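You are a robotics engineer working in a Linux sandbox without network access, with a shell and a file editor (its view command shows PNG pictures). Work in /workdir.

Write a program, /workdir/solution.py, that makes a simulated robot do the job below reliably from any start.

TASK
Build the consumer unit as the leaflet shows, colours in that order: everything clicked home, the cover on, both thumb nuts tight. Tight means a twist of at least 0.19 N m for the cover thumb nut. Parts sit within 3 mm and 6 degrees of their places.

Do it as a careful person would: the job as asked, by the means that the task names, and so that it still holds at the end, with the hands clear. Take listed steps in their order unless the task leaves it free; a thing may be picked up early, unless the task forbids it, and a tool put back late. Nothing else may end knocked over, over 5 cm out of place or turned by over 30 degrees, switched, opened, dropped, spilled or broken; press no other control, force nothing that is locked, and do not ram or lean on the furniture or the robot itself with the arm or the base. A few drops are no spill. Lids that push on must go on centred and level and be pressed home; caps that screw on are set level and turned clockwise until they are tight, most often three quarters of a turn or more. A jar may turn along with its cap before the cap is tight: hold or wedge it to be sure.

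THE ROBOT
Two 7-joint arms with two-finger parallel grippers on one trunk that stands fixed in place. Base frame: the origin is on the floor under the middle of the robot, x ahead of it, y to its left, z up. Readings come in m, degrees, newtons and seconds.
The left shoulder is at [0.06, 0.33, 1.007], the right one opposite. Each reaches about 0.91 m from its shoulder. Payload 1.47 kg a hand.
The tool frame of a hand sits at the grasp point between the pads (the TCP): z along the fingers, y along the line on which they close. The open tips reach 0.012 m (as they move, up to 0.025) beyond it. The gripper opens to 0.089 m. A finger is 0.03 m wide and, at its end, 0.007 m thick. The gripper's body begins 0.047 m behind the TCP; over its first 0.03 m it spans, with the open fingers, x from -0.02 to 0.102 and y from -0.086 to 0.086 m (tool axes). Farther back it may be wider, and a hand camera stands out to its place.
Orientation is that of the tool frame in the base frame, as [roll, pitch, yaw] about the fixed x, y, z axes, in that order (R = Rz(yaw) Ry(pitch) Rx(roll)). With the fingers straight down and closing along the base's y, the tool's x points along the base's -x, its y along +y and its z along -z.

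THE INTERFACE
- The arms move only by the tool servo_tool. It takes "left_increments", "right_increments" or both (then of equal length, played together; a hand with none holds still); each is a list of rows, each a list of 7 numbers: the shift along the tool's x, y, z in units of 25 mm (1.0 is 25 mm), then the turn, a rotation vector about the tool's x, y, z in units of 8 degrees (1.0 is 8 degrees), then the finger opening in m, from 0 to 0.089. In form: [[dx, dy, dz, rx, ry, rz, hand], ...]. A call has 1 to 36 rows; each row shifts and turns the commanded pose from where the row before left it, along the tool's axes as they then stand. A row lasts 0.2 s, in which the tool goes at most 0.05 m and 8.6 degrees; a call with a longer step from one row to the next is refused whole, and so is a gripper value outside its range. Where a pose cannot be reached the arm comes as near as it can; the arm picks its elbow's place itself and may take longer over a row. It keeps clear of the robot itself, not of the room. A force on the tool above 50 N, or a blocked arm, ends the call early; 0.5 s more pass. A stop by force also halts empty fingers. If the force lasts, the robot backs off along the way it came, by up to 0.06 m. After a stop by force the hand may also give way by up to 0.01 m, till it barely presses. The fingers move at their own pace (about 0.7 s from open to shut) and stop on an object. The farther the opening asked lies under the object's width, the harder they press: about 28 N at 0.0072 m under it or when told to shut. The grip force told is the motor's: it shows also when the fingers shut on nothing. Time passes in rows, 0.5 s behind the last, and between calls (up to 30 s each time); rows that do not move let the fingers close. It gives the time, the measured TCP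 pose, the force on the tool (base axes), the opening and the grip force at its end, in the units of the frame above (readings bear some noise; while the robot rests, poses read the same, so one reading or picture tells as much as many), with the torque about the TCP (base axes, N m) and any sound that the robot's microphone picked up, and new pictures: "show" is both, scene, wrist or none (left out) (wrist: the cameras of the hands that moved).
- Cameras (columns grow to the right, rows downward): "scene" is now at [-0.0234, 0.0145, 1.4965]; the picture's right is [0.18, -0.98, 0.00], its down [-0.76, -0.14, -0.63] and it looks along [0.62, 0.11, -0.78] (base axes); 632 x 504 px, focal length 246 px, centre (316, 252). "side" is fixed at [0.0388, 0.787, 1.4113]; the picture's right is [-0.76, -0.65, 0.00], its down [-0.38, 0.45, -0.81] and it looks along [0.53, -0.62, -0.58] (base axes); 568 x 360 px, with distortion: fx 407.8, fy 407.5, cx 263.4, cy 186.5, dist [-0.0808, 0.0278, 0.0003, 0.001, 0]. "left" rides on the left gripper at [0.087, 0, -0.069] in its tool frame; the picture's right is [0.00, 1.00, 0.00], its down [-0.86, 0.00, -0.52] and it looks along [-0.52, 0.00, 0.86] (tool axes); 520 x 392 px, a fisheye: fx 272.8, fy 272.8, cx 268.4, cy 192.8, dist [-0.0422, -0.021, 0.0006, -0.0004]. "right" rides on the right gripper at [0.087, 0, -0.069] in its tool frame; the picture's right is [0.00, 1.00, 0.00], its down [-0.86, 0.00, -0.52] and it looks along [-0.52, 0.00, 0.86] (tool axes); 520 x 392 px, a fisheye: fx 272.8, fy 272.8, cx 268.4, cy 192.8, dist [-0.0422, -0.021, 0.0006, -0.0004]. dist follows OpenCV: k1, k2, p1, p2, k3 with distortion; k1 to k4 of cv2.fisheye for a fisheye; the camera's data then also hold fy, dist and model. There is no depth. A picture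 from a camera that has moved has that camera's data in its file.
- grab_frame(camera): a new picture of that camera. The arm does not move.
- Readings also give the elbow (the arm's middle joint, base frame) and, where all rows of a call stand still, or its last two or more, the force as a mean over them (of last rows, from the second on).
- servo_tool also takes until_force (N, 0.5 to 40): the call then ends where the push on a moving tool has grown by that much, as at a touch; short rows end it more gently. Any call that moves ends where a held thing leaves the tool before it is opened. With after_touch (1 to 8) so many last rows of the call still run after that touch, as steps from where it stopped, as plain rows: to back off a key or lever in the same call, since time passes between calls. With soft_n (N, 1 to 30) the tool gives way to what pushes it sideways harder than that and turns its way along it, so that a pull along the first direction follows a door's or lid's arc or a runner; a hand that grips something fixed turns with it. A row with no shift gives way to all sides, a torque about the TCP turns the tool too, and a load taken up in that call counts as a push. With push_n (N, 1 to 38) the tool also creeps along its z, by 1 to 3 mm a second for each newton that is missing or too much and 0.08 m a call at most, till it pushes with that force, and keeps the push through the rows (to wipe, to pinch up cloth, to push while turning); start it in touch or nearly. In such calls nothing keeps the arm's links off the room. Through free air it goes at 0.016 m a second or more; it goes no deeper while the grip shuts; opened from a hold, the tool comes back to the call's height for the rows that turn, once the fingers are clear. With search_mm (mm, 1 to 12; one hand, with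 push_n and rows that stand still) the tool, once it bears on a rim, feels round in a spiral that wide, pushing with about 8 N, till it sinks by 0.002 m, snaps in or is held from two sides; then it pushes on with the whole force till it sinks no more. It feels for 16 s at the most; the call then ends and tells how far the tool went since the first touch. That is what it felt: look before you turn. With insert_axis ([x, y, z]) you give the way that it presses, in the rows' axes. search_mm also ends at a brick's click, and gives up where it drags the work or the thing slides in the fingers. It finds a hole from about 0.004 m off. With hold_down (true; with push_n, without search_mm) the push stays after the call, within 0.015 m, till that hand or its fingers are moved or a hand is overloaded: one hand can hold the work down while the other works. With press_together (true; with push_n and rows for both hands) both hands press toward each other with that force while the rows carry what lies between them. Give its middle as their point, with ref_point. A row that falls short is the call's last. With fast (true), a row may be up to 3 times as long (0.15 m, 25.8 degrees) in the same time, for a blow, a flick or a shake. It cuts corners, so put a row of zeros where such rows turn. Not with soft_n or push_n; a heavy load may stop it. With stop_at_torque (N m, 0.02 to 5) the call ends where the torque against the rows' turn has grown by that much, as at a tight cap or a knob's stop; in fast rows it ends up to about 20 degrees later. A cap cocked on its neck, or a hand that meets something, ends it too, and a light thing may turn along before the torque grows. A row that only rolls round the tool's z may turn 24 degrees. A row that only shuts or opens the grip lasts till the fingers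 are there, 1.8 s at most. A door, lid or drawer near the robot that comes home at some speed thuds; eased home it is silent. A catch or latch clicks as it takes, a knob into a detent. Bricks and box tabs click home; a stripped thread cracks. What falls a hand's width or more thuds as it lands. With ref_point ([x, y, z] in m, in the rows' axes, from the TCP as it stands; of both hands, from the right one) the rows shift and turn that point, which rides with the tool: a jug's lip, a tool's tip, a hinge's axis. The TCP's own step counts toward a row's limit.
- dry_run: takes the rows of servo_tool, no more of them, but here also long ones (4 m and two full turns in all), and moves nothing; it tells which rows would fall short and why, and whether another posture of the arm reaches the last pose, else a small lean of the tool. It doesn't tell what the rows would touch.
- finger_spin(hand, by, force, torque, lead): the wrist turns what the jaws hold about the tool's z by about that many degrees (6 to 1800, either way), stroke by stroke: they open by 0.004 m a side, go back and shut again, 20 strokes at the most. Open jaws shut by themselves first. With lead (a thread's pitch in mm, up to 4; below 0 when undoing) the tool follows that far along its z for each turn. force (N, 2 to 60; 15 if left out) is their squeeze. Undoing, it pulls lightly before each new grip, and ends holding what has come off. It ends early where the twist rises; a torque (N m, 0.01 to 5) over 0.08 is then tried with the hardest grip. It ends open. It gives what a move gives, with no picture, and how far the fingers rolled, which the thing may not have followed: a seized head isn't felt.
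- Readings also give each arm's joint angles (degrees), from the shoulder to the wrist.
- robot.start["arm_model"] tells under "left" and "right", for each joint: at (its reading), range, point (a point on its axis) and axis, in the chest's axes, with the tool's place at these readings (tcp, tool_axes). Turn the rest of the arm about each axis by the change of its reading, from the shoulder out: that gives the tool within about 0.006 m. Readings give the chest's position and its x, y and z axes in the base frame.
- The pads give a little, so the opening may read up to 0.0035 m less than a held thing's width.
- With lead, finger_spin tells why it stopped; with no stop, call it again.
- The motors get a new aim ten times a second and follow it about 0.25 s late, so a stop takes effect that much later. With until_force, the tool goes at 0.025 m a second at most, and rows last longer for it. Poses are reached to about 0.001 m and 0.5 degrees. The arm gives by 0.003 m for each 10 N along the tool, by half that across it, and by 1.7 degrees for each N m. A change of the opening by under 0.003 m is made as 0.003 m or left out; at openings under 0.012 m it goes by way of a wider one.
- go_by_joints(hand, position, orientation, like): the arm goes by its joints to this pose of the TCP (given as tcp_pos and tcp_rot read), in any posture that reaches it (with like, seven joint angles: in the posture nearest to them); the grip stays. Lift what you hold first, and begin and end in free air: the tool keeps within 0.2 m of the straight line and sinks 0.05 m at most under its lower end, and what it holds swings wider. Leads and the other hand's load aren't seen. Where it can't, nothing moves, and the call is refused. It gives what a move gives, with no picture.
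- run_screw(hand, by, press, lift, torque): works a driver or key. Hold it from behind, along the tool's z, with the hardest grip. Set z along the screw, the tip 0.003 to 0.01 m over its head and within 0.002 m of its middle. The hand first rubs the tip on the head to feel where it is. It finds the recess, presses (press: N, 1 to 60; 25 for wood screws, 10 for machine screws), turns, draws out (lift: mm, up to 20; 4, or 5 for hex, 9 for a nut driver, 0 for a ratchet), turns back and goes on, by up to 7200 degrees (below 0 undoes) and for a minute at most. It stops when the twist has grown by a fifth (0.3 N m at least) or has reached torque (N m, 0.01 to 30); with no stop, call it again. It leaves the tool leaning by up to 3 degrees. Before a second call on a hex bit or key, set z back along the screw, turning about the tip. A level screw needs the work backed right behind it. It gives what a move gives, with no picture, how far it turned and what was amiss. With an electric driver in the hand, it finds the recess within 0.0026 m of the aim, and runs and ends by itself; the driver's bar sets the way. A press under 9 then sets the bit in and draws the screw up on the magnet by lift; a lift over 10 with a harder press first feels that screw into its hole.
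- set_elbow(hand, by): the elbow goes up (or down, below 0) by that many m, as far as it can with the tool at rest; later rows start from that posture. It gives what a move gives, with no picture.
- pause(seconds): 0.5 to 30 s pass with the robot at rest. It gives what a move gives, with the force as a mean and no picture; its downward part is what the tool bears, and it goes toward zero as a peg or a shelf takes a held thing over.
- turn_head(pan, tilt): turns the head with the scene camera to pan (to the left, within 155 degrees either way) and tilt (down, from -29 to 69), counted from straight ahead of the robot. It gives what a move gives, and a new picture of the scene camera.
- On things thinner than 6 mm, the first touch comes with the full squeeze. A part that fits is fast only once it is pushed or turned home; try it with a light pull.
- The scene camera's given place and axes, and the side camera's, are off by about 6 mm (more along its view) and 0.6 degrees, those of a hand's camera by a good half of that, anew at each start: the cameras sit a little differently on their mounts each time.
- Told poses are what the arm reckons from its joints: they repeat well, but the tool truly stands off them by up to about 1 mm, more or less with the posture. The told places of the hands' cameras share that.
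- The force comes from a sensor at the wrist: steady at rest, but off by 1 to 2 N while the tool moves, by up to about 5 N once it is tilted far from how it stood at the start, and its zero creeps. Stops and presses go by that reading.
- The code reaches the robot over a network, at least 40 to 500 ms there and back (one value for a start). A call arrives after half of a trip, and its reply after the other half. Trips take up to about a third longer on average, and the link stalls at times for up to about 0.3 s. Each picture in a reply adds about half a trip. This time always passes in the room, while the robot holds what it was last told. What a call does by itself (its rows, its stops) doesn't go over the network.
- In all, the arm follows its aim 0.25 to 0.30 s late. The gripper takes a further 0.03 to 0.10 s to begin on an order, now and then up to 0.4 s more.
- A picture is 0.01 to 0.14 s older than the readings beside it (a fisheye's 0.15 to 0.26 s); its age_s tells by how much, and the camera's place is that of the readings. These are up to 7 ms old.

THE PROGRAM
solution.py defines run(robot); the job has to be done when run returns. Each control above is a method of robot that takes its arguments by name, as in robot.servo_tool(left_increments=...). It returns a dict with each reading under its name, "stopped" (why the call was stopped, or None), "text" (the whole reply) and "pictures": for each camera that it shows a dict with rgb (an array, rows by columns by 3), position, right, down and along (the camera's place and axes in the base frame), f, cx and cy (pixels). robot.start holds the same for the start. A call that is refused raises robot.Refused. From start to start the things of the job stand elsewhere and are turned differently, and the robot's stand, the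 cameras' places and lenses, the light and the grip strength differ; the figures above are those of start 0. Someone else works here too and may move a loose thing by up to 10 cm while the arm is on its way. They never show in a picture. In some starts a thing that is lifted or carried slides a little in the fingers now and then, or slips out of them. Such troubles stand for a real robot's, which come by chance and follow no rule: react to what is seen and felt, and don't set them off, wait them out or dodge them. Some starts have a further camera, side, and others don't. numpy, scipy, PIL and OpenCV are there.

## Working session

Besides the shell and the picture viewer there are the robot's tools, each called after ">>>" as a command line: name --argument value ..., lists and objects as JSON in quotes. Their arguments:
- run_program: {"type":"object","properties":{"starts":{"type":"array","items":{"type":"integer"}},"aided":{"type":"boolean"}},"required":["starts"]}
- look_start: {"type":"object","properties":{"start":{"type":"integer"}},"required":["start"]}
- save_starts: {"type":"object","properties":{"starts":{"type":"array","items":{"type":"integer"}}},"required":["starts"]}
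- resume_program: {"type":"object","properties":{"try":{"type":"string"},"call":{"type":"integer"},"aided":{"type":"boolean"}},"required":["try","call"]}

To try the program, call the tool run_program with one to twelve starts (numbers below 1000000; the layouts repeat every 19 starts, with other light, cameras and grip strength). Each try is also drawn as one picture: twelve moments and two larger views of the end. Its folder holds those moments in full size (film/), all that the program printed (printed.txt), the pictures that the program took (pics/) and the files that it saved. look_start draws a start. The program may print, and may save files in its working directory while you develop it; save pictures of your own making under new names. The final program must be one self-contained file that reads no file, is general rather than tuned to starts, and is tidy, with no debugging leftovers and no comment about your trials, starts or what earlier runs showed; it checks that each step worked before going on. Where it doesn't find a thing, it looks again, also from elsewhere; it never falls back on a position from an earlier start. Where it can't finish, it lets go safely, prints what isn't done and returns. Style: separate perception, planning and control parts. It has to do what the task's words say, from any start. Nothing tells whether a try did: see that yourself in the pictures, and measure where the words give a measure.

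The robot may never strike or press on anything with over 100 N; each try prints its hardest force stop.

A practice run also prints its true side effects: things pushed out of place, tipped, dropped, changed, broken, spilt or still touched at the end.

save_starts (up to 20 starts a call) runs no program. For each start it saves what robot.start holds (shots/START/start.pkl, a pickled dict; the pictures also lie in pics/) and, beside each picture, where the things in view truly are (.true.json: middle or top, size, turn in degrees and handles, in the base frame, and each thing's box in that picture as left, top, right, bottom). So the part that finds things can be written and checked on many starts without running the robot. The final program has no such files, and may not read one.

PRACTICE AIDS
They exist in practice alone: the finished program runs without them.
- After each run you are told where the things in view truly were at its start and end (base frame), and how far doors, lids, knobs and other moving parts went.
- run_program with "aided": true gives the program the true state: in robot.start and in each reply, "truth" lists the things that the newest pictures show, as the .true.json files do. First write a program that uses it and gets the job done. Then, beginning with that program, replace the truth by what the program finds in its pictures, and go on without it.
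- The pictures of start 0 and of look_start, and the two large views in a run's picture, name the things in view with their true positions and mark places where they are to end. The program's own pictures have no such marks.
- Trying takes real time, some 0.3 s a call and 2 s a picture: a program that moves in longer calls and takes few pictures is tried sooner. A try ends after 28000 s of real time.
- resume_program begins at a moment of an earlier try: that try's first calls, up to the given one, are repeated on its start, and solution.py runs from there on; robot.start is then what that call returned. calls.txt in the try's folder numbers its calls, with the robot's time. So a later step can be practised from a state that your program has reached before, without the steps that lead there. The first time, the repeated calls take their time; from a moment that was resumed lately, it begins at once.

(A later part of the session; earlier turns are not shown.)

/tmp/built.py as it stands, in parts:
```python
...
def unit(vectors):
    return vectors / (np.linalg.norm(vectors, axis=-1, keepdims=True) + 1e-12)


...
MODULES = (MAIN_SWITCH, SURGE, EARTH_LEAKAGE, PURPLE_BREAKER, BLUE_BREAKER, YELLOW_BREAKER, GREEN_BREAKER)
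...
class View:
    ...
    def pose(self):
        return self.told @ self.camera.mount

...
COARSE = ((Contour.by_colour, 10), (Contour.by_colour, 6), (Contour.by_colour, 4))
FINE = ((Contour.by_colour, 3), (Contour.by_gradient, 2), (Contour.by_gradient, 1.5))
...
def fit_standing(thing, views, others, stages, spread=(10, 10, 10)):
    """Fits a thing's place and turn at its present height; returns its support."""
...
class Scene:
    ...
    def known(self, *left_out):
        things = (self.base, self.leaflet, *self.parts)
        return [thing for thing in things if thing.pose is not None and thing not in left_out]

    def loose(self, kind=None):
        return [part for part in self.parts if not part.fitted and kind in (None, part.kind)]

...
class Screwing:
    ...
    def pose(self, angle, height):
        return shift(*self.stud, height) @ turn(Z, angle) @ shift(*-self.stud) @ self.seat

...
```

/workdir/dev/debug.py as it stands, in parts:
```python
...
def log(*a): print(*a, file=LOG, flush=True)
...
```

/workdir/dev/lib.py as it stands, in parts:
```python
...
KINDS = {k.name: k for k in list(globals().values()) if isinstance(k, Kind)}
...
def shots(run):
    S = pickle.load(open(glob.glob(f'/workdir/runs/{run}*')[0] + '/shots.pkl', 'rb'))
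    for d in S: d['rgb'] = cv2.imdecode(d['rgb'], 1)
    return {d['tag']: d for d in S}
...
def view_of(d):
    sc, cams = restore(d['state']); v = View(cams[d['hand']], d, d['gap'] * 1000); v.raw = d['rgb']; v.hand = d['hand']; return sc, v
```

```bash
cd /workdir && ls dev; cat dev/mk.py dev/plan_all.py dev/brief.py dev/ed.py dev/lib.py dev/show2.py
```

```text
ba.py
base.py
brief.py
cam.py
debug.py
e1.py
e10.py
e2.py
e3.py
e4.py
e5.py
e6.py
e7.py
e8.py
e9.py
ed.py
fit.py
fitbase.py
fitparts.py
kin.py
lib.py
mk.py
plan_all.py
see_all.py
sheet.py
show.py
show2.py
up.py
x_drift.py
x_elbow.py
x_short.py
x_tight.py
"""mk.py [run-folder call] [+extra.py]: builds solution.py with the development wrapper; 'final' builds it bare."""
import sys, glob, pickle, base64
src = ''.join(open(f).read() for f in sorted(glob.glob('/workdir/src/*.py')))
args = [a for a in sys.argv[1:] if not a.startswith('+')]
if args != ['final']:
    state, n0 = None, 0
    if args:
        n0 = int(args[1]); S = pickle.load(open(f'/workdir/{args[0]}/states.pkl', 'rb'))[n0]; state = base64.b64encode(pickle.dumps(S)).decode()
    src += open('/workdir/dev/debug.py').read() + f'STATE, N0 = {state!r}, {n0}\n'
    src += ''.join(open(a[1:]).read() for a in sys.argv[1:] if a.startswith('+'))
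compile(src, 'solution.py', 'exec'); open('/workdir/solution.py', 'w').write(src)
"""plan_all.py mincost layouts...: plans whole jobs offline, flights included."""
exec(open('dev/lib.py').read())
def desc(st):
    g=st.grasp; a=st.source@g.tool; b=st.target@g.tool
    return f"{st.side[0].upper()} w{g.width:.0f} lean{lean_of(a):.0f}/{lean_of(b):.0f} roll{Posture(st.side,a).roll:.0f}/{Posture(st.side,b).roll:.0f}" + ('' if st.final else f' ->{st.target[:2,3].round()}')
class Fake:
    def __init__(s,side): s.side=side; s.aim=PARKING[side]; s.joints=Posture(side,s.aim).joints(); s.opening=0; s.top=0
    def move(s,poses,stride=0):
        for p in poses:
            j=solve_joints(s.side,p,s.joints)
            if j is None: raise Trouble(f'leg unreachable {p[:3,3].round()} {s.joints.round()}')
            s.joints,s.aim=j,p
    def swing(s,t,j): s.aim,s.joints=t,j; s.top=max(s.top,t[2,3])
def act(A,st):
    h=A.use(st.side); g=st.grasp; op=opening_for(g.width); tool=st.source@g.tool
    look=A.airspace(op).above(tool@shift(z=-HOVER)); A.fly(look,A.airspace(op,over_all=apart(h.aim,look)[0]>150)); h.opening=op
    a=A.airspace(op); A.fly(a.above(tool),a); h.move(a.way_down(h.aim,tool)); A.held=st; h.opening=g.width-9; h.top=0
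    tool=st.target@g.tool; a=A.airspace(); A.fly(a.above(tool),a); h.move(a.way_down(h.aim,tool)); h.opening=op
    return h.top
for s in map(int,sys.argv[2:]):
    sc=scene(s,False); t0=time.time(); n=0
    A=Assembly.__new__(Assembly); A.scene=sc; A.hands={h:Fake(h) for h in SHOULDERS}; A.hand=A.held=None
    for kind,place in BUILD:
        goal=sc.base.pose@place; t=time.time()
        c=[p for p in sc.loose(kind) if p.pose is not None]
        if not c: print('  missing',kind.name); continue
        line=[]; r=None; first=0
        for k in range(7):
            st=choose_step(sc,kind,goal,[])
            if not st: line.append('NO PLAN'); c[0].pose=goal; c[0].fitted=True; first=99; break
            n+=1; first=max(first,st.cost+20*(st.part.kind is not kind))
            if r is None: r=(st.part.rest, st.part.pose[:2,3].round())
            line.append(('' if st.part.kind is kind else f'[{st.part.kind.name}] ')+desc(st))
            try:
                top=act(A,st)
                if top>1010: line.append(f'HIGH {top:.0f}'); first=99
            except Trouble as e:
                line.append(f'TROUBLE {e} held={bool(A.held)}'); first=99; A.hands={h:Fake(h) for h in SHOULDERS}; A.hand=None
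            A.held=None; st.part.pose=st.target
            if st.final: st.part.fitted=True; break
        if first>float(sys.argv[1]): print(f'  {kind.name[:9]:9} {r} c{first:.1f} t{time.time()-t:.1f}', ' | '.join(line))
    print('layout',s,'steps',n,'time',round(time.time()-t0),flush=True)
"""brief.py run...: the log without the uneventful lines"""
import sys, re, glob
for r in sys.argv[1:]:
  for f in sorted(glob.glob(f'/workdir/runs/{r}*/log.txt')):
    print('==', f.split('/')[-2]); blocks = re.split(r'\n(?=#|end |survey)', open(f).read())
    for b in blocks:
        if re.search('TROUBLE|NO PLAN|lost|found again|stopped in|stopped .[lr]|pop|thud|crack|Trace|^end |used|out of reach|off .', b.replace('the torque grew', 'TG').replace('stopped in row', 'sir') if 'torque grew' in b else b) or b.count('feel') > 2:
            L = [re.sub(r' +', ' ', l).replace('; the commanded pose is now the measured one', '')[:150] for l in b.split('\n') if not re.match(r'\s+(base|check #\d+ \[.*\] $)|.*REFUSED|.*torque grew', l)]
            print(re.sub(r' c\d+.*cpu.*', '', L[0]), *L[1:], sep='\n  ')
def edit(path, *pairs):
    p = '/workdir/src/' + path if not path.startswith('/') else path
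    s = open(p).read()
    for a, b in zip(pairs[::2], pairs[1::2]):
        assert s.count(a) == 1, (s.count(a), a)
        s = s.replace(a, b)
    open(p, 'w').write(s)
def between(path, a, b, new):
    p = '/workdir/src/' + path; s = open(p).read(); i = s.index(a); j = s.index(b, i + 1) if b else len(s)
    open(p, 'w').write(s[:i] + new + s[j:])
import sys, glob, pickle, time, re, os
_src = ''.join(open(f).read() for f in sorted(glob.glob('/workdir/src/*.py')))
open('/tmp/built.py', 'w').write(_src)
exec(compile(_src, '/tmp/built.py', 'exec'))
np.set_printoptions(precision=2, suppress=True, linewidth=200)
def load(s, path=None):
    S = pickle.load(open(path or f'/workdir/data/s{s}.pkl', 'rb'))
    cams = {h: Camera([d for d in S if d['hand'] == h]) for h in ('left', 'right') if any(d['hand'] == h for d in S)}
    V = []
    for d in S:
        if d['hand'] not in cams: continue
        v = View(cams[d['hand']], d, d['gap'] * 1000); v.raw = d['rgb']; v.hand = d['hand']; v.tag = d['tag']; V.append(v)
    return cams, V
def truth(s):
    out = []; cur = None
    for l in open('/workdir/data/all.txt'):
        if l.startswith('=='): cur = int(l.split()[-1]); continue
        if cur == s % 19:
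            m = re.match(r'\s*(.*?) (\[.*?\]) (\[.*?\]) (\S+) (\S+)', l)
            out.append((m[1], np.array(eval(m[2])) * 1000, float(m[4]), float(m[5])))
    return out
def overlay(v, things, sc=2, fingers=True):
    raw = v.raw if hasattr(v, 'raw') else np.clip(v.rgb * 220, 0, 255).astype(np.uint8)
    im = cv2.resize(raw[:, :, ::-1], None, fx=sc, fy=sc, interpolation=cv2.INTER_CUBIC).copy()
    if fingers:
        cs, _ = cv2.findContours(cv2.resize(v.clear, None, fx=sc, fy=sc).astype(np.uint8), cv2.RETR_LIST, cv2.CHAIN_APPROX_NONE); cv2.drawContours(im, cs, -1, (0, 255, 255), 1)
    for t in things:
        c = Contour(v, t, [o for o in things if o is not t])
        if not len(c.points): continue
        for u, k in zip((c.project(t.pose)[0] + 0.5) * sc - 0.5, c.contrasting):
            cv2.circle(im, (int(u[0] * 16), int(u[1] * 16)), 10, (255, 0, 255) if k else (255, 255, 0), -1, cv2.LINE_AA, 4)
    return im
def sheet(ims, cols, fn):
    H = max(i.shape[0] for i in ims); W = max(i.shape[1] for i in ims)
    m = np.zeros((H * -(-len(ims) // cols), W * min(cols, len(ims)), 3), np.uint8)
    for j, i in enumerate(ims): m[j // cols * H:j // cols * H + i.shape[0], j % cols * W:j % cols * W + i.shape[1]] = i
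    cv2.imwrite(fn, m)
KINDS = {k.name: k for k in list(globals().values()) if isinstance(k, Kind)}
def scene(s, views=True):
    T, m, tb = pickle.load(open(f'/workdir/data/scene{s}.pkl', 'rb')); sc = Scene(); sc.table = tb
    for t, (n, p) in zip((sc.base, sc.leaflet, *sc.parts), T): t.pose = p
    if not views: return sc
    cams, V = load(s)
    for h in cams: cams[h].mount = m[h]
    return sc, V
def shots(run):
    S = pickle.load(open(glob.glob(f'/workdir/runs/{run}*')[0] + '/shots.pkl', 'rb'))
    for d in S: d['rgb'] = cv2.imdecode(d['rgb'], 1)
    return {d['tag']: d for d in S}
def restore(S):
    sc = Scene(); things = (sc.base, sc.leaflet, *sc.parts); sc.level, sc.table = S['level'], S['table']
    for t, (p, f) in zip(things, S['things']): t.pose, t.fitted = p, f
    cams = {}
    for h, (aim, op, cam) in S['hands'].items(): cams[h] = Camera.__new__(Camera); cams[h].__dict__.update(cam)
    return sc, cams
def view_of(d):
    sc, cams = restore(d['state']); v = View(cams[d['hand']], d, d['gap'] * 1000); v.raw = d['rgb']; v.hand = d['hand']; return sc, v
"""show2.py run:call ...  crops round the fingertips (env CROP=x0,y0,x1,y1)"""
exec(open('dev/lib.py').read())
ims = []; scale = float(os.environ.get('SC', 2)); cache = {}
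x0, y0, x1, y1 = map(int, os.environ.get('CROP', '130,90,400,330').split(','))
for a in sys.argv[1:]:
    r, n = a.split(':'); S = cache.setdefault(r, None) or shots(r); cache[r] = S; d = S[int(n)]
    if d['state'] and not os.environ.get('RAW'):
        sc, v = view_of(d)
        if d.get('held'): sc.parts[d['held'][0]].pose = v.tool @ invert(d['held'][1])
        im = overlay(v, sc.known(), scale, False)
    else: im = cv2.resize(d['rgb'][:, :, ::-1], None, fx=scale, fy=scale, interpolation=cv2.INTER_CUBIC)
    im = im[int(y0 * scale):int(y1 * scale), int(x0 * scale):int(x1 * scale)].copy()
    cv2.putText(im, a[4:], (5, 20), 0, 0.6, (0, 255, 255), 2); ims.append(im)
sheet(ims, int(os.environ.get('COLS', 3)), 'v/a.png')
```

```bash
cd /workdir && cat dev/debug.py; ls runs | tail -12; ls runs/024_start22; ls data | head -50
```

```text
# ---- development wrapper
import pickle, base64, time, traceback
np.set_printoptions(precision=1, suppress=True, linewidth=200)
LOG = open('log.txt', 'w')
def log(*a): print(*a, file=LOG, flush=True)
KINDS = {k.name: k for k in list(globals().values()) if isinstance(k, Kind)}
class Spy:
    def __init__(s, robot, n0): s.r, s.n, s.clock, s.start, s.Refused, s.last = robot, n0, 0, robot.start, robot.Refused, None
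    def __getattr__(s, name):
        f = getattr(s.r, name)
        def g(**kw):
            s.n += 1
            try: r = f(**kw)
            except s.Refused as e: log('      #%d %s REFUSED' % (s.n, name), str(e)[:200]); raise
            if 'clock' in r: s.clock = r['clock']; s.last = r
            extra = [l[:150] for l in r['text'].split('\n') if l and not l.startswith(('clock', 'left_', 'right_', 'chest', 'head pan', 'left joints', 'right joints', 'every row', 'truth', 'heard: snap', 'stops so far')) and 'as much as was asked' not in l]
            if extra: log('      #%d %s' % (s.n, name), extra)
            return r
        return g
def dump_state(A):
    sc = A.scene; things = (sc.base, sc.leaflet, *sc.parts)
    return dict(n=G['spy'].n, level=sc.level, table=sc.table, things=[(t.pose, t.fitted) for t in things], lost={things.index(t): v for t, v in sc.lost.items()},
                busy=A.hand and A.hand.side, hands={h: (x.aim, x.opening, x.camera.__dict__) for h, x in A.hands.items()})
def load_state(A, S):
    sc = A.scene; things = (sc.base, sc.leaflet, *sc.parts); sc.level, sc.table = S['level'], S['table']
    for t, (p, f) in zip(things, S['things']): t.pose, t.fitted = p, f
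    sc.lost = {things[i]: v for i, v in S['lost'].items()}; A.hand = A.hands.get(S['busy'])
    for h, (aim, op, cam) in S['hands'].items():
        x = A.hands[h]; x.aim, x.opening = aim, op; x.camera = Camera.__new__(Camera); x.camera.__dict__.update(cam)
def wrap(cls, name, before=None, after=None):
    f = getattr(cls, name) if not isinstance(cls, dict) else cls[name]
    def g(*a, **k):
        c = before(*a, **k) if before else None
        try: r = f(*a, **k)
        except Trouble as e:
            if not getattr(e, 'told', 0): log('   TROUBLE in', name, e); e.told = 1
            raise
        if after: after(c, r, *a, **k)
        return r
    if isinstance(cls, dict): cls[name] = g
    else: setattr(cls, name, g)
def delta(a, b):
    d = invert(a) @ b; return np.r_[d[:3, 3], rotation_vector(d)]
STATES, SHOTS, G = {}, [], {}
def b_plan(*a):
    G.pop('verbose', 0); STATES[G['spy'].n] = dump_state(G['A']); return time.process_time()
def a_plan(t, st, sc, kind, *r):
    G.pop('seat', 0); R = G['spy']
    if st is None: return log('#%d NO PLAN' % R.n, kind.name)
    g = st.grasp; a, b = st.source @ g.tool, st.target @ g.tool
    log(f'#{R.n} t{R.clock:.0f} {st.part.kind.name} r{st.part.rest} {st.source[:2, 3].round()} {st.side} w{g.width:.0f} lean {lean_of(a):.0f}/{lean_of(b):.0f} roll {Posture(st.side, a).roll:.0f}/{Posture(st.side, b).roll:.0f}',
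        'FINAL' if st.final else f'-> {st.target[:2, 3].round()}', 'tip', (g.tool @ shift(z=finger_reach(g.width)))[:3, 3], f'c{st.cost:.1f} cpu{time.process_time() - t:.1f}')
wrap(globals(), 'choose_step', b_plan, a_plan)
def a_snap(c, r, h):
    d = dict(r[0]); A = G['A']; d.update(hand=h.side, gap=r[1] / 1000, tag=h.robot.n, state=dump_state(A) if all(x.camera for x in A.hands.values()) else None, truth=h.robot.last.get('truth'),
        held=A.held and (A.scene.parts.index(A.held.part), A.held.grasp.tool, A.held.grasp.width))
    d['rgb'] = cv2.imencode('.png', d['rgb'])[1]; SHOTS.append(d)
wrap(Hand, 'snap', None, a_snap)
def a_swing(c, r, h, tool, joints, *a):
    if np.abs(h.joints - joints).max() > 12 or apart(h.pose, tool)[0] > 3: log('      swing #%d off' % h.robot.n, joints.round(), h.joints.round(), np.round(apart(h.pose, tool), 1))
wrap(Hand, 'swing', None, a_swing)
wrap(Scene, 'check', lambda s, v, t: t.pose, lambda p, r, s, v, t: log('   check #%d' % G['spy'].n, 'lost' if t.pose is None else delta(p, t.pose), [x.kind.name for x in s.lost] or ''))
wrap(Scene, 'track_base', lambda s, v: s.base.pose, lambda p, r, s, v: log('   base #%d' % G['spy'].n, delta(p, s.base.pose)[[0, 1, 5]], s.base.pose[:2, 3]))
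def a_feel(c, r, h, poses, force, stride=5):
    if 'seat' in G: log('     feel', force, r, G['A'].scene.base.pose[:3, :3].T @ (h.pose - G['seat'])[:3, 3], 'CLICK' * h.latched, 'gap %.1f' % h.gap)
    elif r and (force > 3 or abs(h.height_over(poses[-1]) - 10) > 1.5): log('     feel', force, 'stopped %.1f above' % h.height_over(poses[-1]))
wrap(Hand, 'feel', None, a_feel)
def a_tight(c, r, S, idle, readings): log('     tighten', r, 'stroke', G.get('strokes'), 'angle %.0f gap %.1f' % (S.angle, S.hand.gap), ' '.join('%.2f' % x for x in readings[c:]))
wrap(Screwing, 'tighten', lambda S, i, r: len(r), a_tight)
def a_turn(c, r, S, angle, *a, **k):
    if k: G['strokes'] += 1; G['nutlog'].append('%.0f/%.0f' % (np.linalg.norm(S.hand.force), S.hand.gap * 10 - 230))
wrap(Screwing, 'turn_to', None, a_turn)
wrap(Screwing, 'run', lambda S: G.update(strokes=0, nutlog=[], seat=S.seat), lambda c, r, S: log('     force/gap', *G['nutlog'], 't%.0f' % G['spy'].clock))
def true_of(thing):
    c = [(np.array(t['centre']) * 1000 - thing.centre, t['tilt']) for t in G['spy'].last.get('truth', []) if thing.kind.name.split()[0] in t['name']]
    return min(c, key=lambda c: np.linalg.norm(c[0]), default='')
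_support = support
def support(contours, pose):
    G['support'] = r = _support(contours, pose); return r
wrap(Scene, 'track_in_hand', None, lambda c, r, s, t, v, g: log('   inhand', delta(g.tool, invert(t.pose) @ v.tool), np.round(G['support'], 2), 'used' * (r is not g.tool), 'true', *true_of(Thing(t.kind, v.tool @ invert(g.tool)))))
for fn in ('click_home', 'lower_over', 'press_home'):
    if fn in globals(): wrap(globals(), fn, lambda h, seat, *a: G.update(seat=seat), lambda *a: G.pop('seat', 0))
wrap(globals(), 'pick_up', lambda *a: G.pop('seat', 0), lambda c, r, h, tool, w: abs(h.gap - w) > 0.6 and log('   picked gap %.1f' % h.gap))
for fn in ('take', 'install', 'put_down', 'empty_hand', 'park'): wrap(Assembly, fn)
wrap(Assembly, 'find_again', lambda A, t: A.scene.lost.get(t), lambda c, r, A, t: log('   found again #%d' % G['spy'].n, t.kind.name, c, '->', None if t.pose is None else (t.centre, t.rest)))
def a_survey(c, r, A):
    sc = A.scene; log('survey: level', sc.level, 'base', sc.base.pose[:2, 3], 'missing', [t.kind.name for t in (sc.leaflet, *sc.parts) if t.pose is None], 'cpu %.0f' % time.process_time())
wrap(Assembly, 'survey', None, a_survey)
_init = Assembly.__init__
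def init(A, robot):
    _init(A, robot); G['A'] = A
    if STATE: load_state(A, pickle.loads(base64.b64decode(STATE)))
Assembly.__init__ = init
_run = run
def run(robot):
    spy = G['spy'] = Spy(robot, N0)
    try: _run(spy)
    except Exception: log(traceback.format_exc()[-700:]); print('EXC', traceback.format_exc()[-100:])
    log('end #%d t%.0f cpu %.0f' % (spy.n, spy.clock, time.process_time()), 'loose', [p.kind.name for p in G['A'].scene.loose()])
    pickle.dump(STATES, open('states.pkl', 'wb')); pickle.dump(SHOTS, open('shots.pkl', 'wb'))
018_start9
019_start6
020_start6
021_start6
022_start6
023_start6
024_start19
024_start22
024_start23
024_start24
024_start25
024_start28
calls.txt
film
film.png
log.txt
pics
printed.txt
shots.pkl
solution.py
states.pkl
all.txt
old
s0.pkl
s1.pkl
s10.pkl
s11.pkl
s12.pkl
s13.pkl
s14.pkl
s15.pkl
s16.pkl
s17.pkl
s18.pkl
s2.pkl
s3.pkl
s4.pkl
s5.pkl
s6.pkl
s7.pkl
s8.pkl
s9.pkl
scene0.pkl
scene1.pkl
scene10.pkl
scene11.pkl
scene12.pkl
scene13.pkl
scene14.pkl
scene15.pkl
scene16.pkl
scene17.pkl
scene18.pkl
scene2.pkl
scene3.pkl
scene4.pkl
scene5.pkl
scene6.pkl
scene7.pkl
scene8.pkl
scene9.pkl
```

```bash
cd /workdir && python dev/brief.py 024_start22 | cut -c1-170 | head -70; python dev/show2.py 024_start22:351 024_start22:363 2>&1 | tail -3
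```

```text
== 024_start22
#76 t177 neutral bar r1 [493. 233.] left w24 lean 0/0 roll -55/-48 -> [525. 236.] tip [-0. -4. 12.]
   #86 go_by_joints ['stopped (left hand): the held thing left the tool']
   TROUBLE in swing stopped (left hand): the held thing left the tool
   found again #96 neutral bar [481.7 228.1] -> (array([481. , 227.5, 747. ]), 1)
#123 t258 neutral bar r0 [515. 230.] left w14 lean 0/0 roll -49/-78 FINAL tip [17.9 0. 8.1]
   #132 go_by_joints ['stopped (left hand): the held thing left the tool']
   TROUBLE in swing stopped (left hand): the held thing left the tool
   found again #142 neutral bar [583.7 213. ] -> (array([564.7, 225.5, 747. ]), 1)
#142 t286 neutral bar r1 [554. 221.] left w24 lean 0/0 roll 125/-47 -> [525. 236.] tip [10.8 -4. 12. ]
   feel 5 stopped 9.3 above
   TROUBLE in pick_up the fingers met something on their way down
   found again #158 neutral bar [564.7 225.5] -> (array([521.7, 270. , 747. ]), 1)
#189 t373 neutral bar r0 [515. 230.] left w14 lean 0/0 roll -34/-78 FINAL tip [17.9 0. 8.1]
   inhand [ 2.5 -0.2 -0.4 0.1 -0.4 0.1] [ 1. 356.] used true [ 0.3 -1.6 0.7] 0
   feel 14.0 True [0.3 1. 4.8] gap 14.1
   feel 14.0 True [0.3 2.9 5.4] gap 14.1
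   feel 14.0 True [-3. 0.8 0.8] gap 14.1
   feel 39.0 True [-2.8 0.7 -3.4] CLICK gap 14.1
#240 t471 earth bar r0 [515. 230.] left w80 lean 10/10 roll 58/25 FINAL tip [-0. 11.1 7.6]
   inhand [-2.3 -0.6 -0. -0.9 -2.3 1.3] [ 0.6 250. ] used true [ 4. -0.4 0.9] 0
   feel 14.0 True [0.6 0.6 3. ] gap 80.1
   feel 39.0 False [ 0.9 2.7 -1.6] gap 80.1
   feel 14.0 True [-0.4 0.6 1.9] gap 0.0
   feel 39.0 True [-0.5 1.7 1. ] CLICK gap 0.0
#263 t523 main switch r0 [817. 10.] left w45 lean 30/30 roll 18/-104 FINAL tip [-0. 0. 58.6]
   inhand [-2.9 0.1 0.8 0.3 4.5 -0.1] [ 1. 148.] used true [ 0.9 -0.3 -0.5] 0
   feel 14.0 True [-0.4 0.5 10.9] gap 44.9
   feel 14.0 True [ 0.1 3. 10.9] gap 44.9
   feel 14.0 True [-2.5 0.9 9.8] gap 44.9
   feel 14.0 True [-3.2 0.4 3.1] gap 44.9
   feel 39.0 True [-0.1 0.3 -0.1] CLICK gap 44.9
#300 t599 surge module r2 [ 636. -370.] right w82 lean 60/30 roll -10/23 -> [540. -70.] tip [ 5.7 0. 21.7]
   feel 5 stopped 14.4 above
   TROUBLE in pick_up the fingers met something on their way down
   found again #315 surge module [ 604.9 -358.4] -> (array([ 604.7, -359.2, 748.8]), 2)
#345 t687 earth leakage module r2 [ 437. -327.] right w82 lean 30/60 roll 20/10 -> [535. 175.] tip [-1.2 0. 18.5]
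   check #351 lost ['earth leakage module']
   found again #359 earth leakage module [ 467.2 -304.2] -> (array([ 467.1, -303.5, 757.6]), 2)
#359 t713 earth leakage module r2 [ 436. -327.] right w82 lean 30/60 roll 20/10 -> [535. 175.] tip [-1.2 0. 18.5]
   check #363 lost ['earth leakage module']
   found again #371 earth leakage module [ 467.3 -304.3] -> (array([ 467.2, -303.6, 757.6]), 2)
#371 t737 earth leakage module r2 [ 436. -327.] right w82 lean 30/60 roll 20/10 -> [535. 175.] tip [-1.2 0. 18.5]
   check #375 lost ['earth leakage module']
   found again #383 earth leakage module [ 467.4 -303.9] -> (array([ 467.3, -303.6, 757.6]), 2)
#383 t761 earth leakage module r2 [ 437. -327.] right w82 lean 30/60 roll 20/10 -> [535. 175.] tip [-1.2 0. 18.5]
   check #387 lost ['earth leakage module']
   found again #395 earth leakage module [ 467.5 -304. ] -> (array([ 467.2, -303.6, 757.6]), 2)
#395 t784 earth leakage module r2 [ 436. -327.] right w82 lean 30/60 roll 20/10 -> [535. 175.] tip [-1.2 0. 18.5]
   check #399 lost ['earth leakage module']
   found again #407 earth leakage module [ 467.3 -304.3] -> (array([ 467.2, -303.6, 757.6]), 2)
#407 t808 earth leakage module r2 [ 436. -327.] right w82 lean 30/60 roll 20/10 -> [535. 175.] tip [-1.2 0. 18.5]
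   check #411 lost ['earth leakage module']
   found again #419 earth leakage module [ 467.7 -303.7] -> (array([ 467.2, -303.6, 757.6]), 2)
#419 t831 earth leakage module r2 [ 436. -327.] right w82 lean 30/60 roll 20/10 -> [535. 175.] tip [-1.2 0. 18.5]
   check #423 lost ['earth leakage module']
   found again #431 earth leakage module [ 467.2 -304.2] -> (array([ 467.1, -303.6, 757.6]), 2)
#431 t855 earth leakage module r2 [ 436. -327.] right w82 lean 30/60 roll 20/10 -> [535. 175.] tip [-1.2 0. 18.5]
   check #435 lost ['earth leakage module']
   found again #443 earth leakage module [ 467.3 -304.3] -> (array([ 467.2, -303.5, 757.6]), 2)
#443 t879 earth leakage module r2 [ 436. -327.] right w82 lean 30/60 roll 20/10 -> [535. 175.] tip [-1.2 0. 18.5]
   check #447 lost ['earth leakage module']
   found again #455 earth leakage module [ 467.3 -304.2] -> (array([ 467.2, -303.5, 757.6]), 2)
#455 t902 earth leakage module r2 [ 436. -327.] right w82 lean 30/60 roll 20/10 -> [535. 175.] tip [-1.2 0. 18.5]
   check #459 lost ['earth leakage module']
   found again #467 earth leakage module [ 467.3 -304.1] -> (array([ 467.1, -303.5, 757.6]), 2)
#467 t926 earth leakage module r2 [ 436. -327.] right w82 lean 30/60 roll 20/10 -> [535. 175.] tip [-1.2 0. 18.5]
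   check #471 lost ['earth leakage module']
   found again #479 earth leakage module [ 467.3 -304.2] -> (array([ 467.1, -303.5, 757.6]), 2)
#479 t949 earth leakage module r2 [ 436. -326.] right w82 lean 30/60 roll 20/10 -> [535. 175.] tip [-1.2 0. 18.5]
```

```bash
cd /workdir && CROP=0,0,520,392 SC=1.5 COLS=2 python dev/show2.py 024_start22:351 024_start22:359 2>&1 | tail -3
```

```text
(no output)
```

View /workdir/v/a.png

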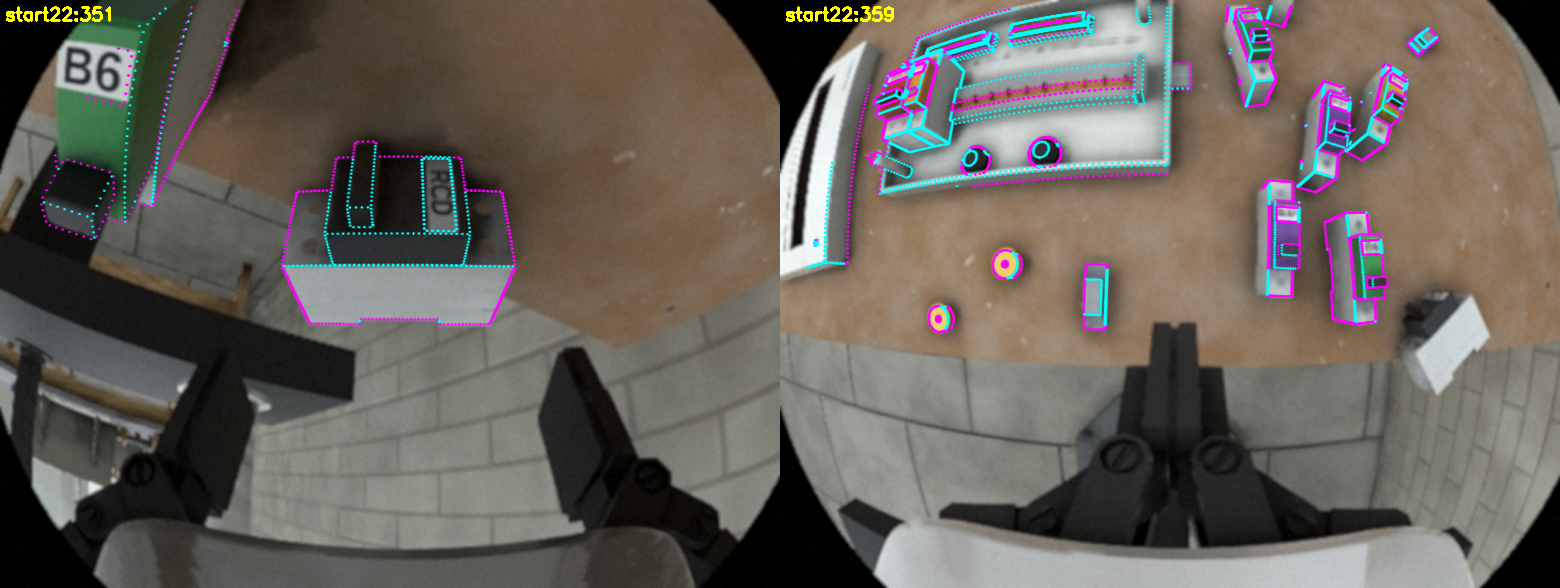

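```bash
cd /workdir && for f in runs/01[5-9]*/log.txt runs/02*/log.txt; do n=$(grep -c "left the tool'" $f); p=$(grep -c "^#.* lean" $f); echo -n "$(basename $(dirname $f)):$n/$p  "; done; echo; grep -h -B3 -A4 "left the tool'" runs/024_start28/log.txt runs/024_start19/log.txt runs/024_start2[345]/log.txt| grep -v -e TROUBLE -e "check #" -e "^--" | cut -c1-150
```

```text
015_start0:0/5  016_start0:0/20  017_start0:0/0  018_start0:0/47  018_start3:0/7  018_start4:0/6  018_start5:0/44  018_start6:0/41  018_start9:0/8  019_start6:0/0  020_start6:0/3  021_start6:0/0  022_start6:0/0  023_start6:0/0  024_start19:0/41  024_start22:0/32  024_start23:0/14  024_start24:0/27  024_start25:0/6  024_start28:0/36  
```

```bash
cd /workdir && cat > dev/err_check.py <<'E'
"""err_check.py runs...: error of the close look against the truth, in the part's frame"""
exec(open('dev/lib.py').read())
def true_near(d, t):
    c = [(np.array(x['centre']) * 1000, x) for x in d['truth'] or [] if t.kind.name.split()[0] in x['name']]
    return min(c, key=lambda c: np.linalg.norm(c[0] - t.centre), default=(None, None))
rows = {}
for r in sys.argv[1:]:
    S = shots(r); log = open(glob.glob(f'runs/{r}*')[0] + '/log.txt').read()
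    for m in re.finditer(r'^#\d+ t\d+ (.*?) r(\d) \[ *(\S+) +(\S+)\] \w+ w(\d+) lean (\d+).*\n(?:      .*\n)*   check #(\d+)', log, re.M):
        d = S[int(m[7])]; sc, v = view_of(d); at = np.array([float(m[3]), float(m[4])])
        t = min((p for p in sc.loose(KINDS[m[1]]) if p.pose is not None), key=lambda p: np.linalg.norm(p.pose[:2, 3] - at))
        share, count = fit_standing(t, [v], sc.known(t), COARSE[1:] + FINE)
        c, x = true_near(d, t)
        if c is None or np.linalg.norm(c - t.centre) > 12: continue
        fwd = unit((v.tool[:3, 3] - v.eye) * [1, 1, 0]); e = t.centre - c
        key = (m[1] if 'bar' in m[1] or t.kind not in MODULES else 'module').split()[-1], m[2], m[5]
        rows.setdefault(key, []).append((r[4:], int(m[7]), int(m[6]), e @ fwd, e @ np.cross(Z, fwd), e[2], share))
for k, L in sorted(rows.items()):
    a = np.array([l[3:] for l in L]); print(k, len(L), 'mean', a.mean(0), 'sd', a.std(0), 'minshare %.2f' % a[:, 3].min())
    for l in L:
        if np.hypot(*l[3:5]) > 1.5: print('      ', l[:3], np.array(l[3:]))
E
export OMP_NUM_THREADS=1 OPENBLAS_NUM_THREADS=1; python dev/err_check.py 024_start19 024_start22 024_start23 024_start24 024_start25 024_start28
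```

```text
('bar', '0', '14') 15 mean [ 1.7   0.12 -2.11  0.97] sd [2.35 0.59 1.67 0.02] minshare 0.93
       ('start19', 234, 20) [ 2.69 -0.48 -0.75  0.94]
       ('start23', 145, 0) [ 3.78  0.5  -0.75  0.98]
       ('start23', 185, 0) [ 5.11  0.35 -4.15  0.93]
       ('start23', 314, 0) [ 3.64  1.09 -0.75  0.97]
       ('start23', 355, 0) [ 7.53 -0.2  -4.15  0.94]
('bar', '0', '80') 3 mean [ 0.86 -0.22 -0.75  0.84] sd [1.57 0.34 0.   0.05] minshare 0.78
       ('start22', 244, 10) [ 3.06  0.25 -0.75  0.89]
('bar', '1', '24') 11 mean [-0.36  0.23  0.    0.95] sd [0.62 1.57 0.   0.03] minshare 0.89
       ('start19', 203, 0) [-1.37  0.9   0.    1.  ]
       ('start22', 81, 0) [0.45 2.07 0.   0.99]
       ('start22', 100, 10) [-0.37 -2.54  0.    0.95]
       ('start23', 264, 0) [-0.01  1.87  0.    0.89]
       ('start25', 84, 0) [-0.78 -1.35  0.    0.96]
       ('start28', 86, 0) [-0.38 -1.84  0.    0.94]
       ('start28', 140, 0) [0.79 2.12 0.   0.94]
('bar', '1', '80') 15 mean [-0.86 -0.06  0.    0.94] sd [1.07 0.78 0.   0.04] minshare 0.85
       ('start22', 114, 60) [-2.3  -0.    0.    0.93]
       ('start22', 176, 60) [-2.8   0.32  0.    0.94]
       ('start22', 231, 60) [-1.73  0.13  0.    0.96]
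       ('start23', 299, 60) [-1.88 -1.39  0.    0.98]
       ('start28', 154, 60) [-1.28 -1.53  0.    0.92]
('cover', '0', '28') 5 mean [-0.42  0.19  0.05  0.93] sd [0.71 0.66 0.   0.02] minshare 0.91
       ('start19', 626, 0) [-1.55  0.61  0.05  0.92]
('cover', '0', '60') 2 mean [0.2  0.27 0.05 0.91] sd [1.03 0.21 0.   0.02] minshare 0.89
('grommet', '0', '27') 14 mean [-0.38  0.32  0.    1.  ] sd [0.92 0.74 0.   0.01] minshare 0.98
       ('start19', 47, 0) [-2.04  0.94  0.    1.  ]
       ('start23', 66, 30) [-0.45  1.66  0.    1.  ]
       ('start24', 48, 10) [-1.9 -0.2  0.   1. ]
       ('start25', 65, 10) [-1.51 -0.3   0.    1.  ]
('module', '0', '18') 2 mean [-0.65  0.72  0.5   0.98] sd [0.15 0.18 0.   0.01] minshare 0.96
('module', '0', '45') 33 mean [-0.38  0.35  0.42  0.96] sd [0.85 0.63 0.23 0.07] minshare 0.67
       ('start19', 287, 0) [-1.47  0.88  0.5   0.98]
       ('start19', 416, 0) [-1.21  1.59  0.5   0.99]
       ('start19', 476, 0) [-1.73  0.75  0.5   0.97]
       ('start19', 522, 0) [-1.46  1.19  0.5   0.98]
       ('start19', 586, 0) [-1.41 -0.91  0.5   0.97]
       ('start24', 356, 0) [-0.83  1.42  0.5   0.98]
       ('start24', 392, 0) [-1.06  1.1   0.5   0.98]
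('module', '1', '45') 3 mean [-0.54 -0.14 -0.25  0.88] sd [0.62 0.24 0.07 0.07] minshare 0.82
('module', '1', '82') 4 mean [-0.76  0.6  -0.2   0.9 ] sd [0.4  0.6  0.   0.07] minshare 0.81
       ('start22', 300, 60) [-0.47  1.5  -0.2   0.94]
('module', '2', '45') 15 mean [-0.27  0.62 -0.32  0.71] sd [0.56 0.73 0.06 0.2 ] minshare 0.48
       ('start28', 333, 0) [-0.71  1.49 -0.35  0.55]
('module', '2', '50') 1 mean [-0.11 -0.5  -0.35  0.99] sd [0. 0. 0. 0.] minshare 0.99
('module', '2', '82') 19 mean [-0.24  0.36 -0.33  0.5 ] sd [0.32 0.52 0.05 0.22] minshare 0.36
       ('start22', 303, 60) [-0.07  1.6  -0.2   0.95]
('nut', '0', '23') 3 mean [-1.27  0.43  0.05  1.  ] sd [0.5  0.84 0.   0.  ] minshare 1.00
       ('start19', 644, 0) [-1.54  0.38  0.05  1.  ]
       ('start19', 699, 0) [-1.69  1.48  0.05  1.  ]
('plate', '0', '27') 1 mean [-0.98 -1.   -0.1   1.  ] sd [0. 0. 0. 0.] minshare 1.00
```

```bash
cd /workdir && for f in runs/018*/log.txt runs/024*/log.txt; do n=$(grep -c "TROUBLE.*left the tool" $f); p=$(grep -c "^#.* lean" $f); echo -n "$(basename $(dirname $f)):$n/$p  "; done; echo; grep -h -B3 -A2 "TROUBLE.*left the tool" runs/018*/log.txt runs/024_start28/log.txt runs/024_start19/log.txt runs/024_start2[345]/log.txt| grep -v -e TROUBLE -e "check #" -e "^--" | cut -c1-150; CROP=130,60,400,330 SC=2.5 COLS=3 python dev/show2.py 024_start23:145 024_start23:314 024_start22:244
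```

```text
018_start0:1/47  018_start3:1/7  018_start4:1/6  018_start5:5/44  018_start6:0/41  018_start9:1/8  024_start19:1/41  024_start22:2/32  024_start23:2/14  024_start24:0/27  024_start25:0/6  024_start28:4/36  
     feel 14 True [-0.6  0.7  0.9]  gap 26.9
     feel 39.0 False [-0.9  0.8  0.7]  gap 26.9
      #81 servo_tool ['stopped in row 4 (right hand): the held thing left the tool; the commanded pose is now the measured one']
#81 t172 cable grommet r0 [619.  94.] left w27 lean 0/0 roll 23/23 FINAL tip [4.3 0.  9.2] c4.4 cpu0.7
     feel 14 True [-0.7  2.   3.3]  gap 79.9
     feel 39.0 False [-0.8  2.5  1.2]  gap 79.9
      #129 servo_tool ['left hand out of reach, approached as far as the arm can: row 3 (row 3: the arm is stretched; short by 0.004 m and 0.0 degrees
#129 t267 neutral bar r0 [757. 162.] left w80 lean 10/10 roll 16/16 FINAL tip [-0.  11.1  7.6] c7.7 cpu1.5
#122 t305 neutral bar r0 [450. 170.] left w14 lean 0/0 roll -23/-68 FINAL tip [3.6 0.  8.1] c4.6 cpu0.3
      #130 servo_tool ['stopped in row 5 (left hand): the held thing left the tool; the commanded pose is now the measured one']
   found again #199 neutral bar [449.4 170.6] -> None
   found again #263 neutral bar None -> None
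     feel 14 True [-0.5  0.3  1. ]  gap 26.8
     feel 39.0 False [-0.8  0.9  0.6]  gap 26.8
      #66 servo_tool ['stopped in row 4 (right hand): the held thing left the tool; the commanded pose is now the measured one']
#66 t152 cable grommet r0 [571. 115.] left w27 lean 0/0 roll 23/23 FINAL tip [4.3 0.  9.2] c4.4 cpu1.7
#305 t632 surge module r0 [483. 179.] left w45 lean 0/0 roll -26/108 FINAL tip [13.  0. 50.] c3.8 cpu0.3
      #313 go_by_joints ['stopped (left hand): the held thing left the tool; the commanded pose is now the measured one']
   found again #322 surge module [498.9 176.2] -> (array([448.1, 194.6, 748.8]), 1)
#322 t654 surge module r1 [477. 177.] left w82 lean 0/0 roll -13/-72 -> [494. 277.] tip [ 7.3  0.  32.2] c15.7 cpu3.7
#537 t1098 green breaker r0 [ 588. -110.] right w45 lean 0/0 roll 76/59 FINAL tip [13.  0. 50.] c3.8 cpu1.7
      #545 servo_tool ['stopped in row 1 (right hand): the held thing left the tool; the commanded pose is now the measured one']
   found again #554 green breaker [ 585.6 -110.3] -> (array([ 593. , -111.3,  778.5]), 0)
#554 t1125 green breaker r0 [ 459. -160.] right w45 lean 0/0 roll 44/59 FINAL tip [13.  0. 50.] c3.8 cpu0.7
     feel 6 stopped 2.1 above
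      #1086 go_by_joints ['heard: thud', 'stopped (left hand): the held thing left the tool; the commanded pose is now the measured one']
   found again #1096 thumb nut [443.6 109.1] -> (array([445.4, 107.9, 747. ]), 0)
#1096 t2194 thumb nut r0 [445. 108.] left w23 lean 0/0 roll -90/-46 FINAL tip [0.  0.  3.5] c3.8 cpu1.8
     feel 6 stopped 2.1 above
      #1204 servo_tool ['stopped in row 3 (left hand): the held thing left the tool; the commanded pose is now the measured one']
   found again #1215 thumb nut [447.  108.7] -> (array([446.4, 109.8, 747. ]), 0)
#1215 t2368 thumb nut r0 [446. 110.] left w23 lean 0/0 roll -60/-46 FINAL tip [0.  0.  3.5] c3.8 cpu1.7
     feel 14 True [-0.8  0.9  2.1]  gap 26.9
     feel 39.0 False [-1.4  1.1  1.8]  gap 26.9
      #81 servo_tool ['stopped in row 3 (right hand): the held thing left the tool; the commanded pose is now the measured one']
#81 t189 cable grommet r0 [619.  63.] left w27 lean 0/0 roll 25/25 FINAL tip [4.3 0.  9.2] c4.4 cpu2.1
#379 t836 earth leakage module r0 [515.  90.] left w45 lean 0/0 roll 43/112 FINAL tip [ 2.9  0.  50. ] c3.5 cpu0.5
      #388 servo_tool ['stopped in row 4 (left hand): the held thing left the tool; the commanded pose is now the measured one']
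   found again #399 earth leakage module [515.   91.3] -> (array([504.5,  99.6, 778.5]), 0)
#399 t871 earth leakage module r0 [505. 100.] left w45 lean 0/0 roll 40/112 FINAL tip [ 2.9  0.  50. ] c3.5 cpu0.5
#415 t910 purple breaker r0 [ 635. -258.] right w45 lean 10/10 roll 94/65 FINAL tip [ 8.3  0.  55.4] c7.6 cpu7.3
      #425 servo_tool ['stopped in row 5 (right hand): the held thing left the tool; the commanded pose is now the measured one']
   found again #434 purple breaker [ 635.6 -258.2] -> (array([ 640.5, -257.2,  778.5]), 0)
#434 t950 purple breaker r0 [ 640. -257.] right w45 lean 10/10 roll -83/-115 FINAL tip [ 9.5  0.  50.2] c7.5 cpu6.1
#533 t1192 green breaker r0 [ 510. -220.] right w45 lean 0/0 roll 78/66 FINAL tip [13.  0. 50.] c4.2 cpu0.4
      #543 go_by_joints ['stopped (right hand): the held thing left the tool; the commanded pose is now the measured one']
   found again #552 green breaker [ 510.8 -220.1] -> (array([ 512.3, -221.8,  778.5]), 0)
#552 t1223 green breaker r0 [ 512. -222.] right w45 lean 0/0 roll -102/-114 FINAL tip [13.  0. 50.] c4.3 cpu0.4
#643 t1393 cover r0 [694. 460.] left w28 lean 20/20 roll 1/45 FINAL tip [131.2  -3.3  39.9] c8.9 cpu0.4
      #651 go_by_joints ['stopped (left hand): the held thing left the tool; the commanded pose is now the measured one']
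   found again #719 cover [695.5  34.8] -> None
   found again #719 thumb nut [ 655.1 -124.2] -> (array([ 655.2, -124.2,  747. ]), 0)
     feel 6 True [ 0.2 -0.1 12.4] CLICK gap 23.0
      #1238 servo_tool ['stopped in row 1 (left hand): the held thing left the tool; the commanded pose is now the measured one']
#105 t254 neutral bar r1 [516. -11.] left w80 lean 0/0 roll -123/27 -> [501. -63.] tip [ 0.  -5.4 -3.8] c22.4 cpu3.4
      #115 servo_tool ['stopped in row 1 (left hand): the held thing left the tool; the commanded pose is now the measured one']
   found again #127 neutral bar [489.7 -59.8] -> (array([493.3, -61.2, 747. ]), 1)
#127 t295 neutral bar r1 [504. -64.] left w80 lean 60/30 roll 7/-58 -> [450. 170.] tip [0.  9.  5.2] c15.9 cpu3.8
#273 t595 earth bar r1 [468. 108.] right w80 lean 60/30 roll -1/-90 -> [460. 100.] tip [0.  9.  5.2] c15.8 cpu2.4
      #283 servo_tool ['stopped in row 6 (right hand): the held thing left the tool; the commanded pose is now the measured one']
   found again #294 earth bar [459.6  99. ] -> (array([436.1,  91.3, 747. ]), 1)
#294 t633 earth bar r1 [441. 102.] right w80 lean 60/30 roll 9/-90 -> [460. 100.] tip [0.  9.  5.2] c15.8 cpu2.6
```

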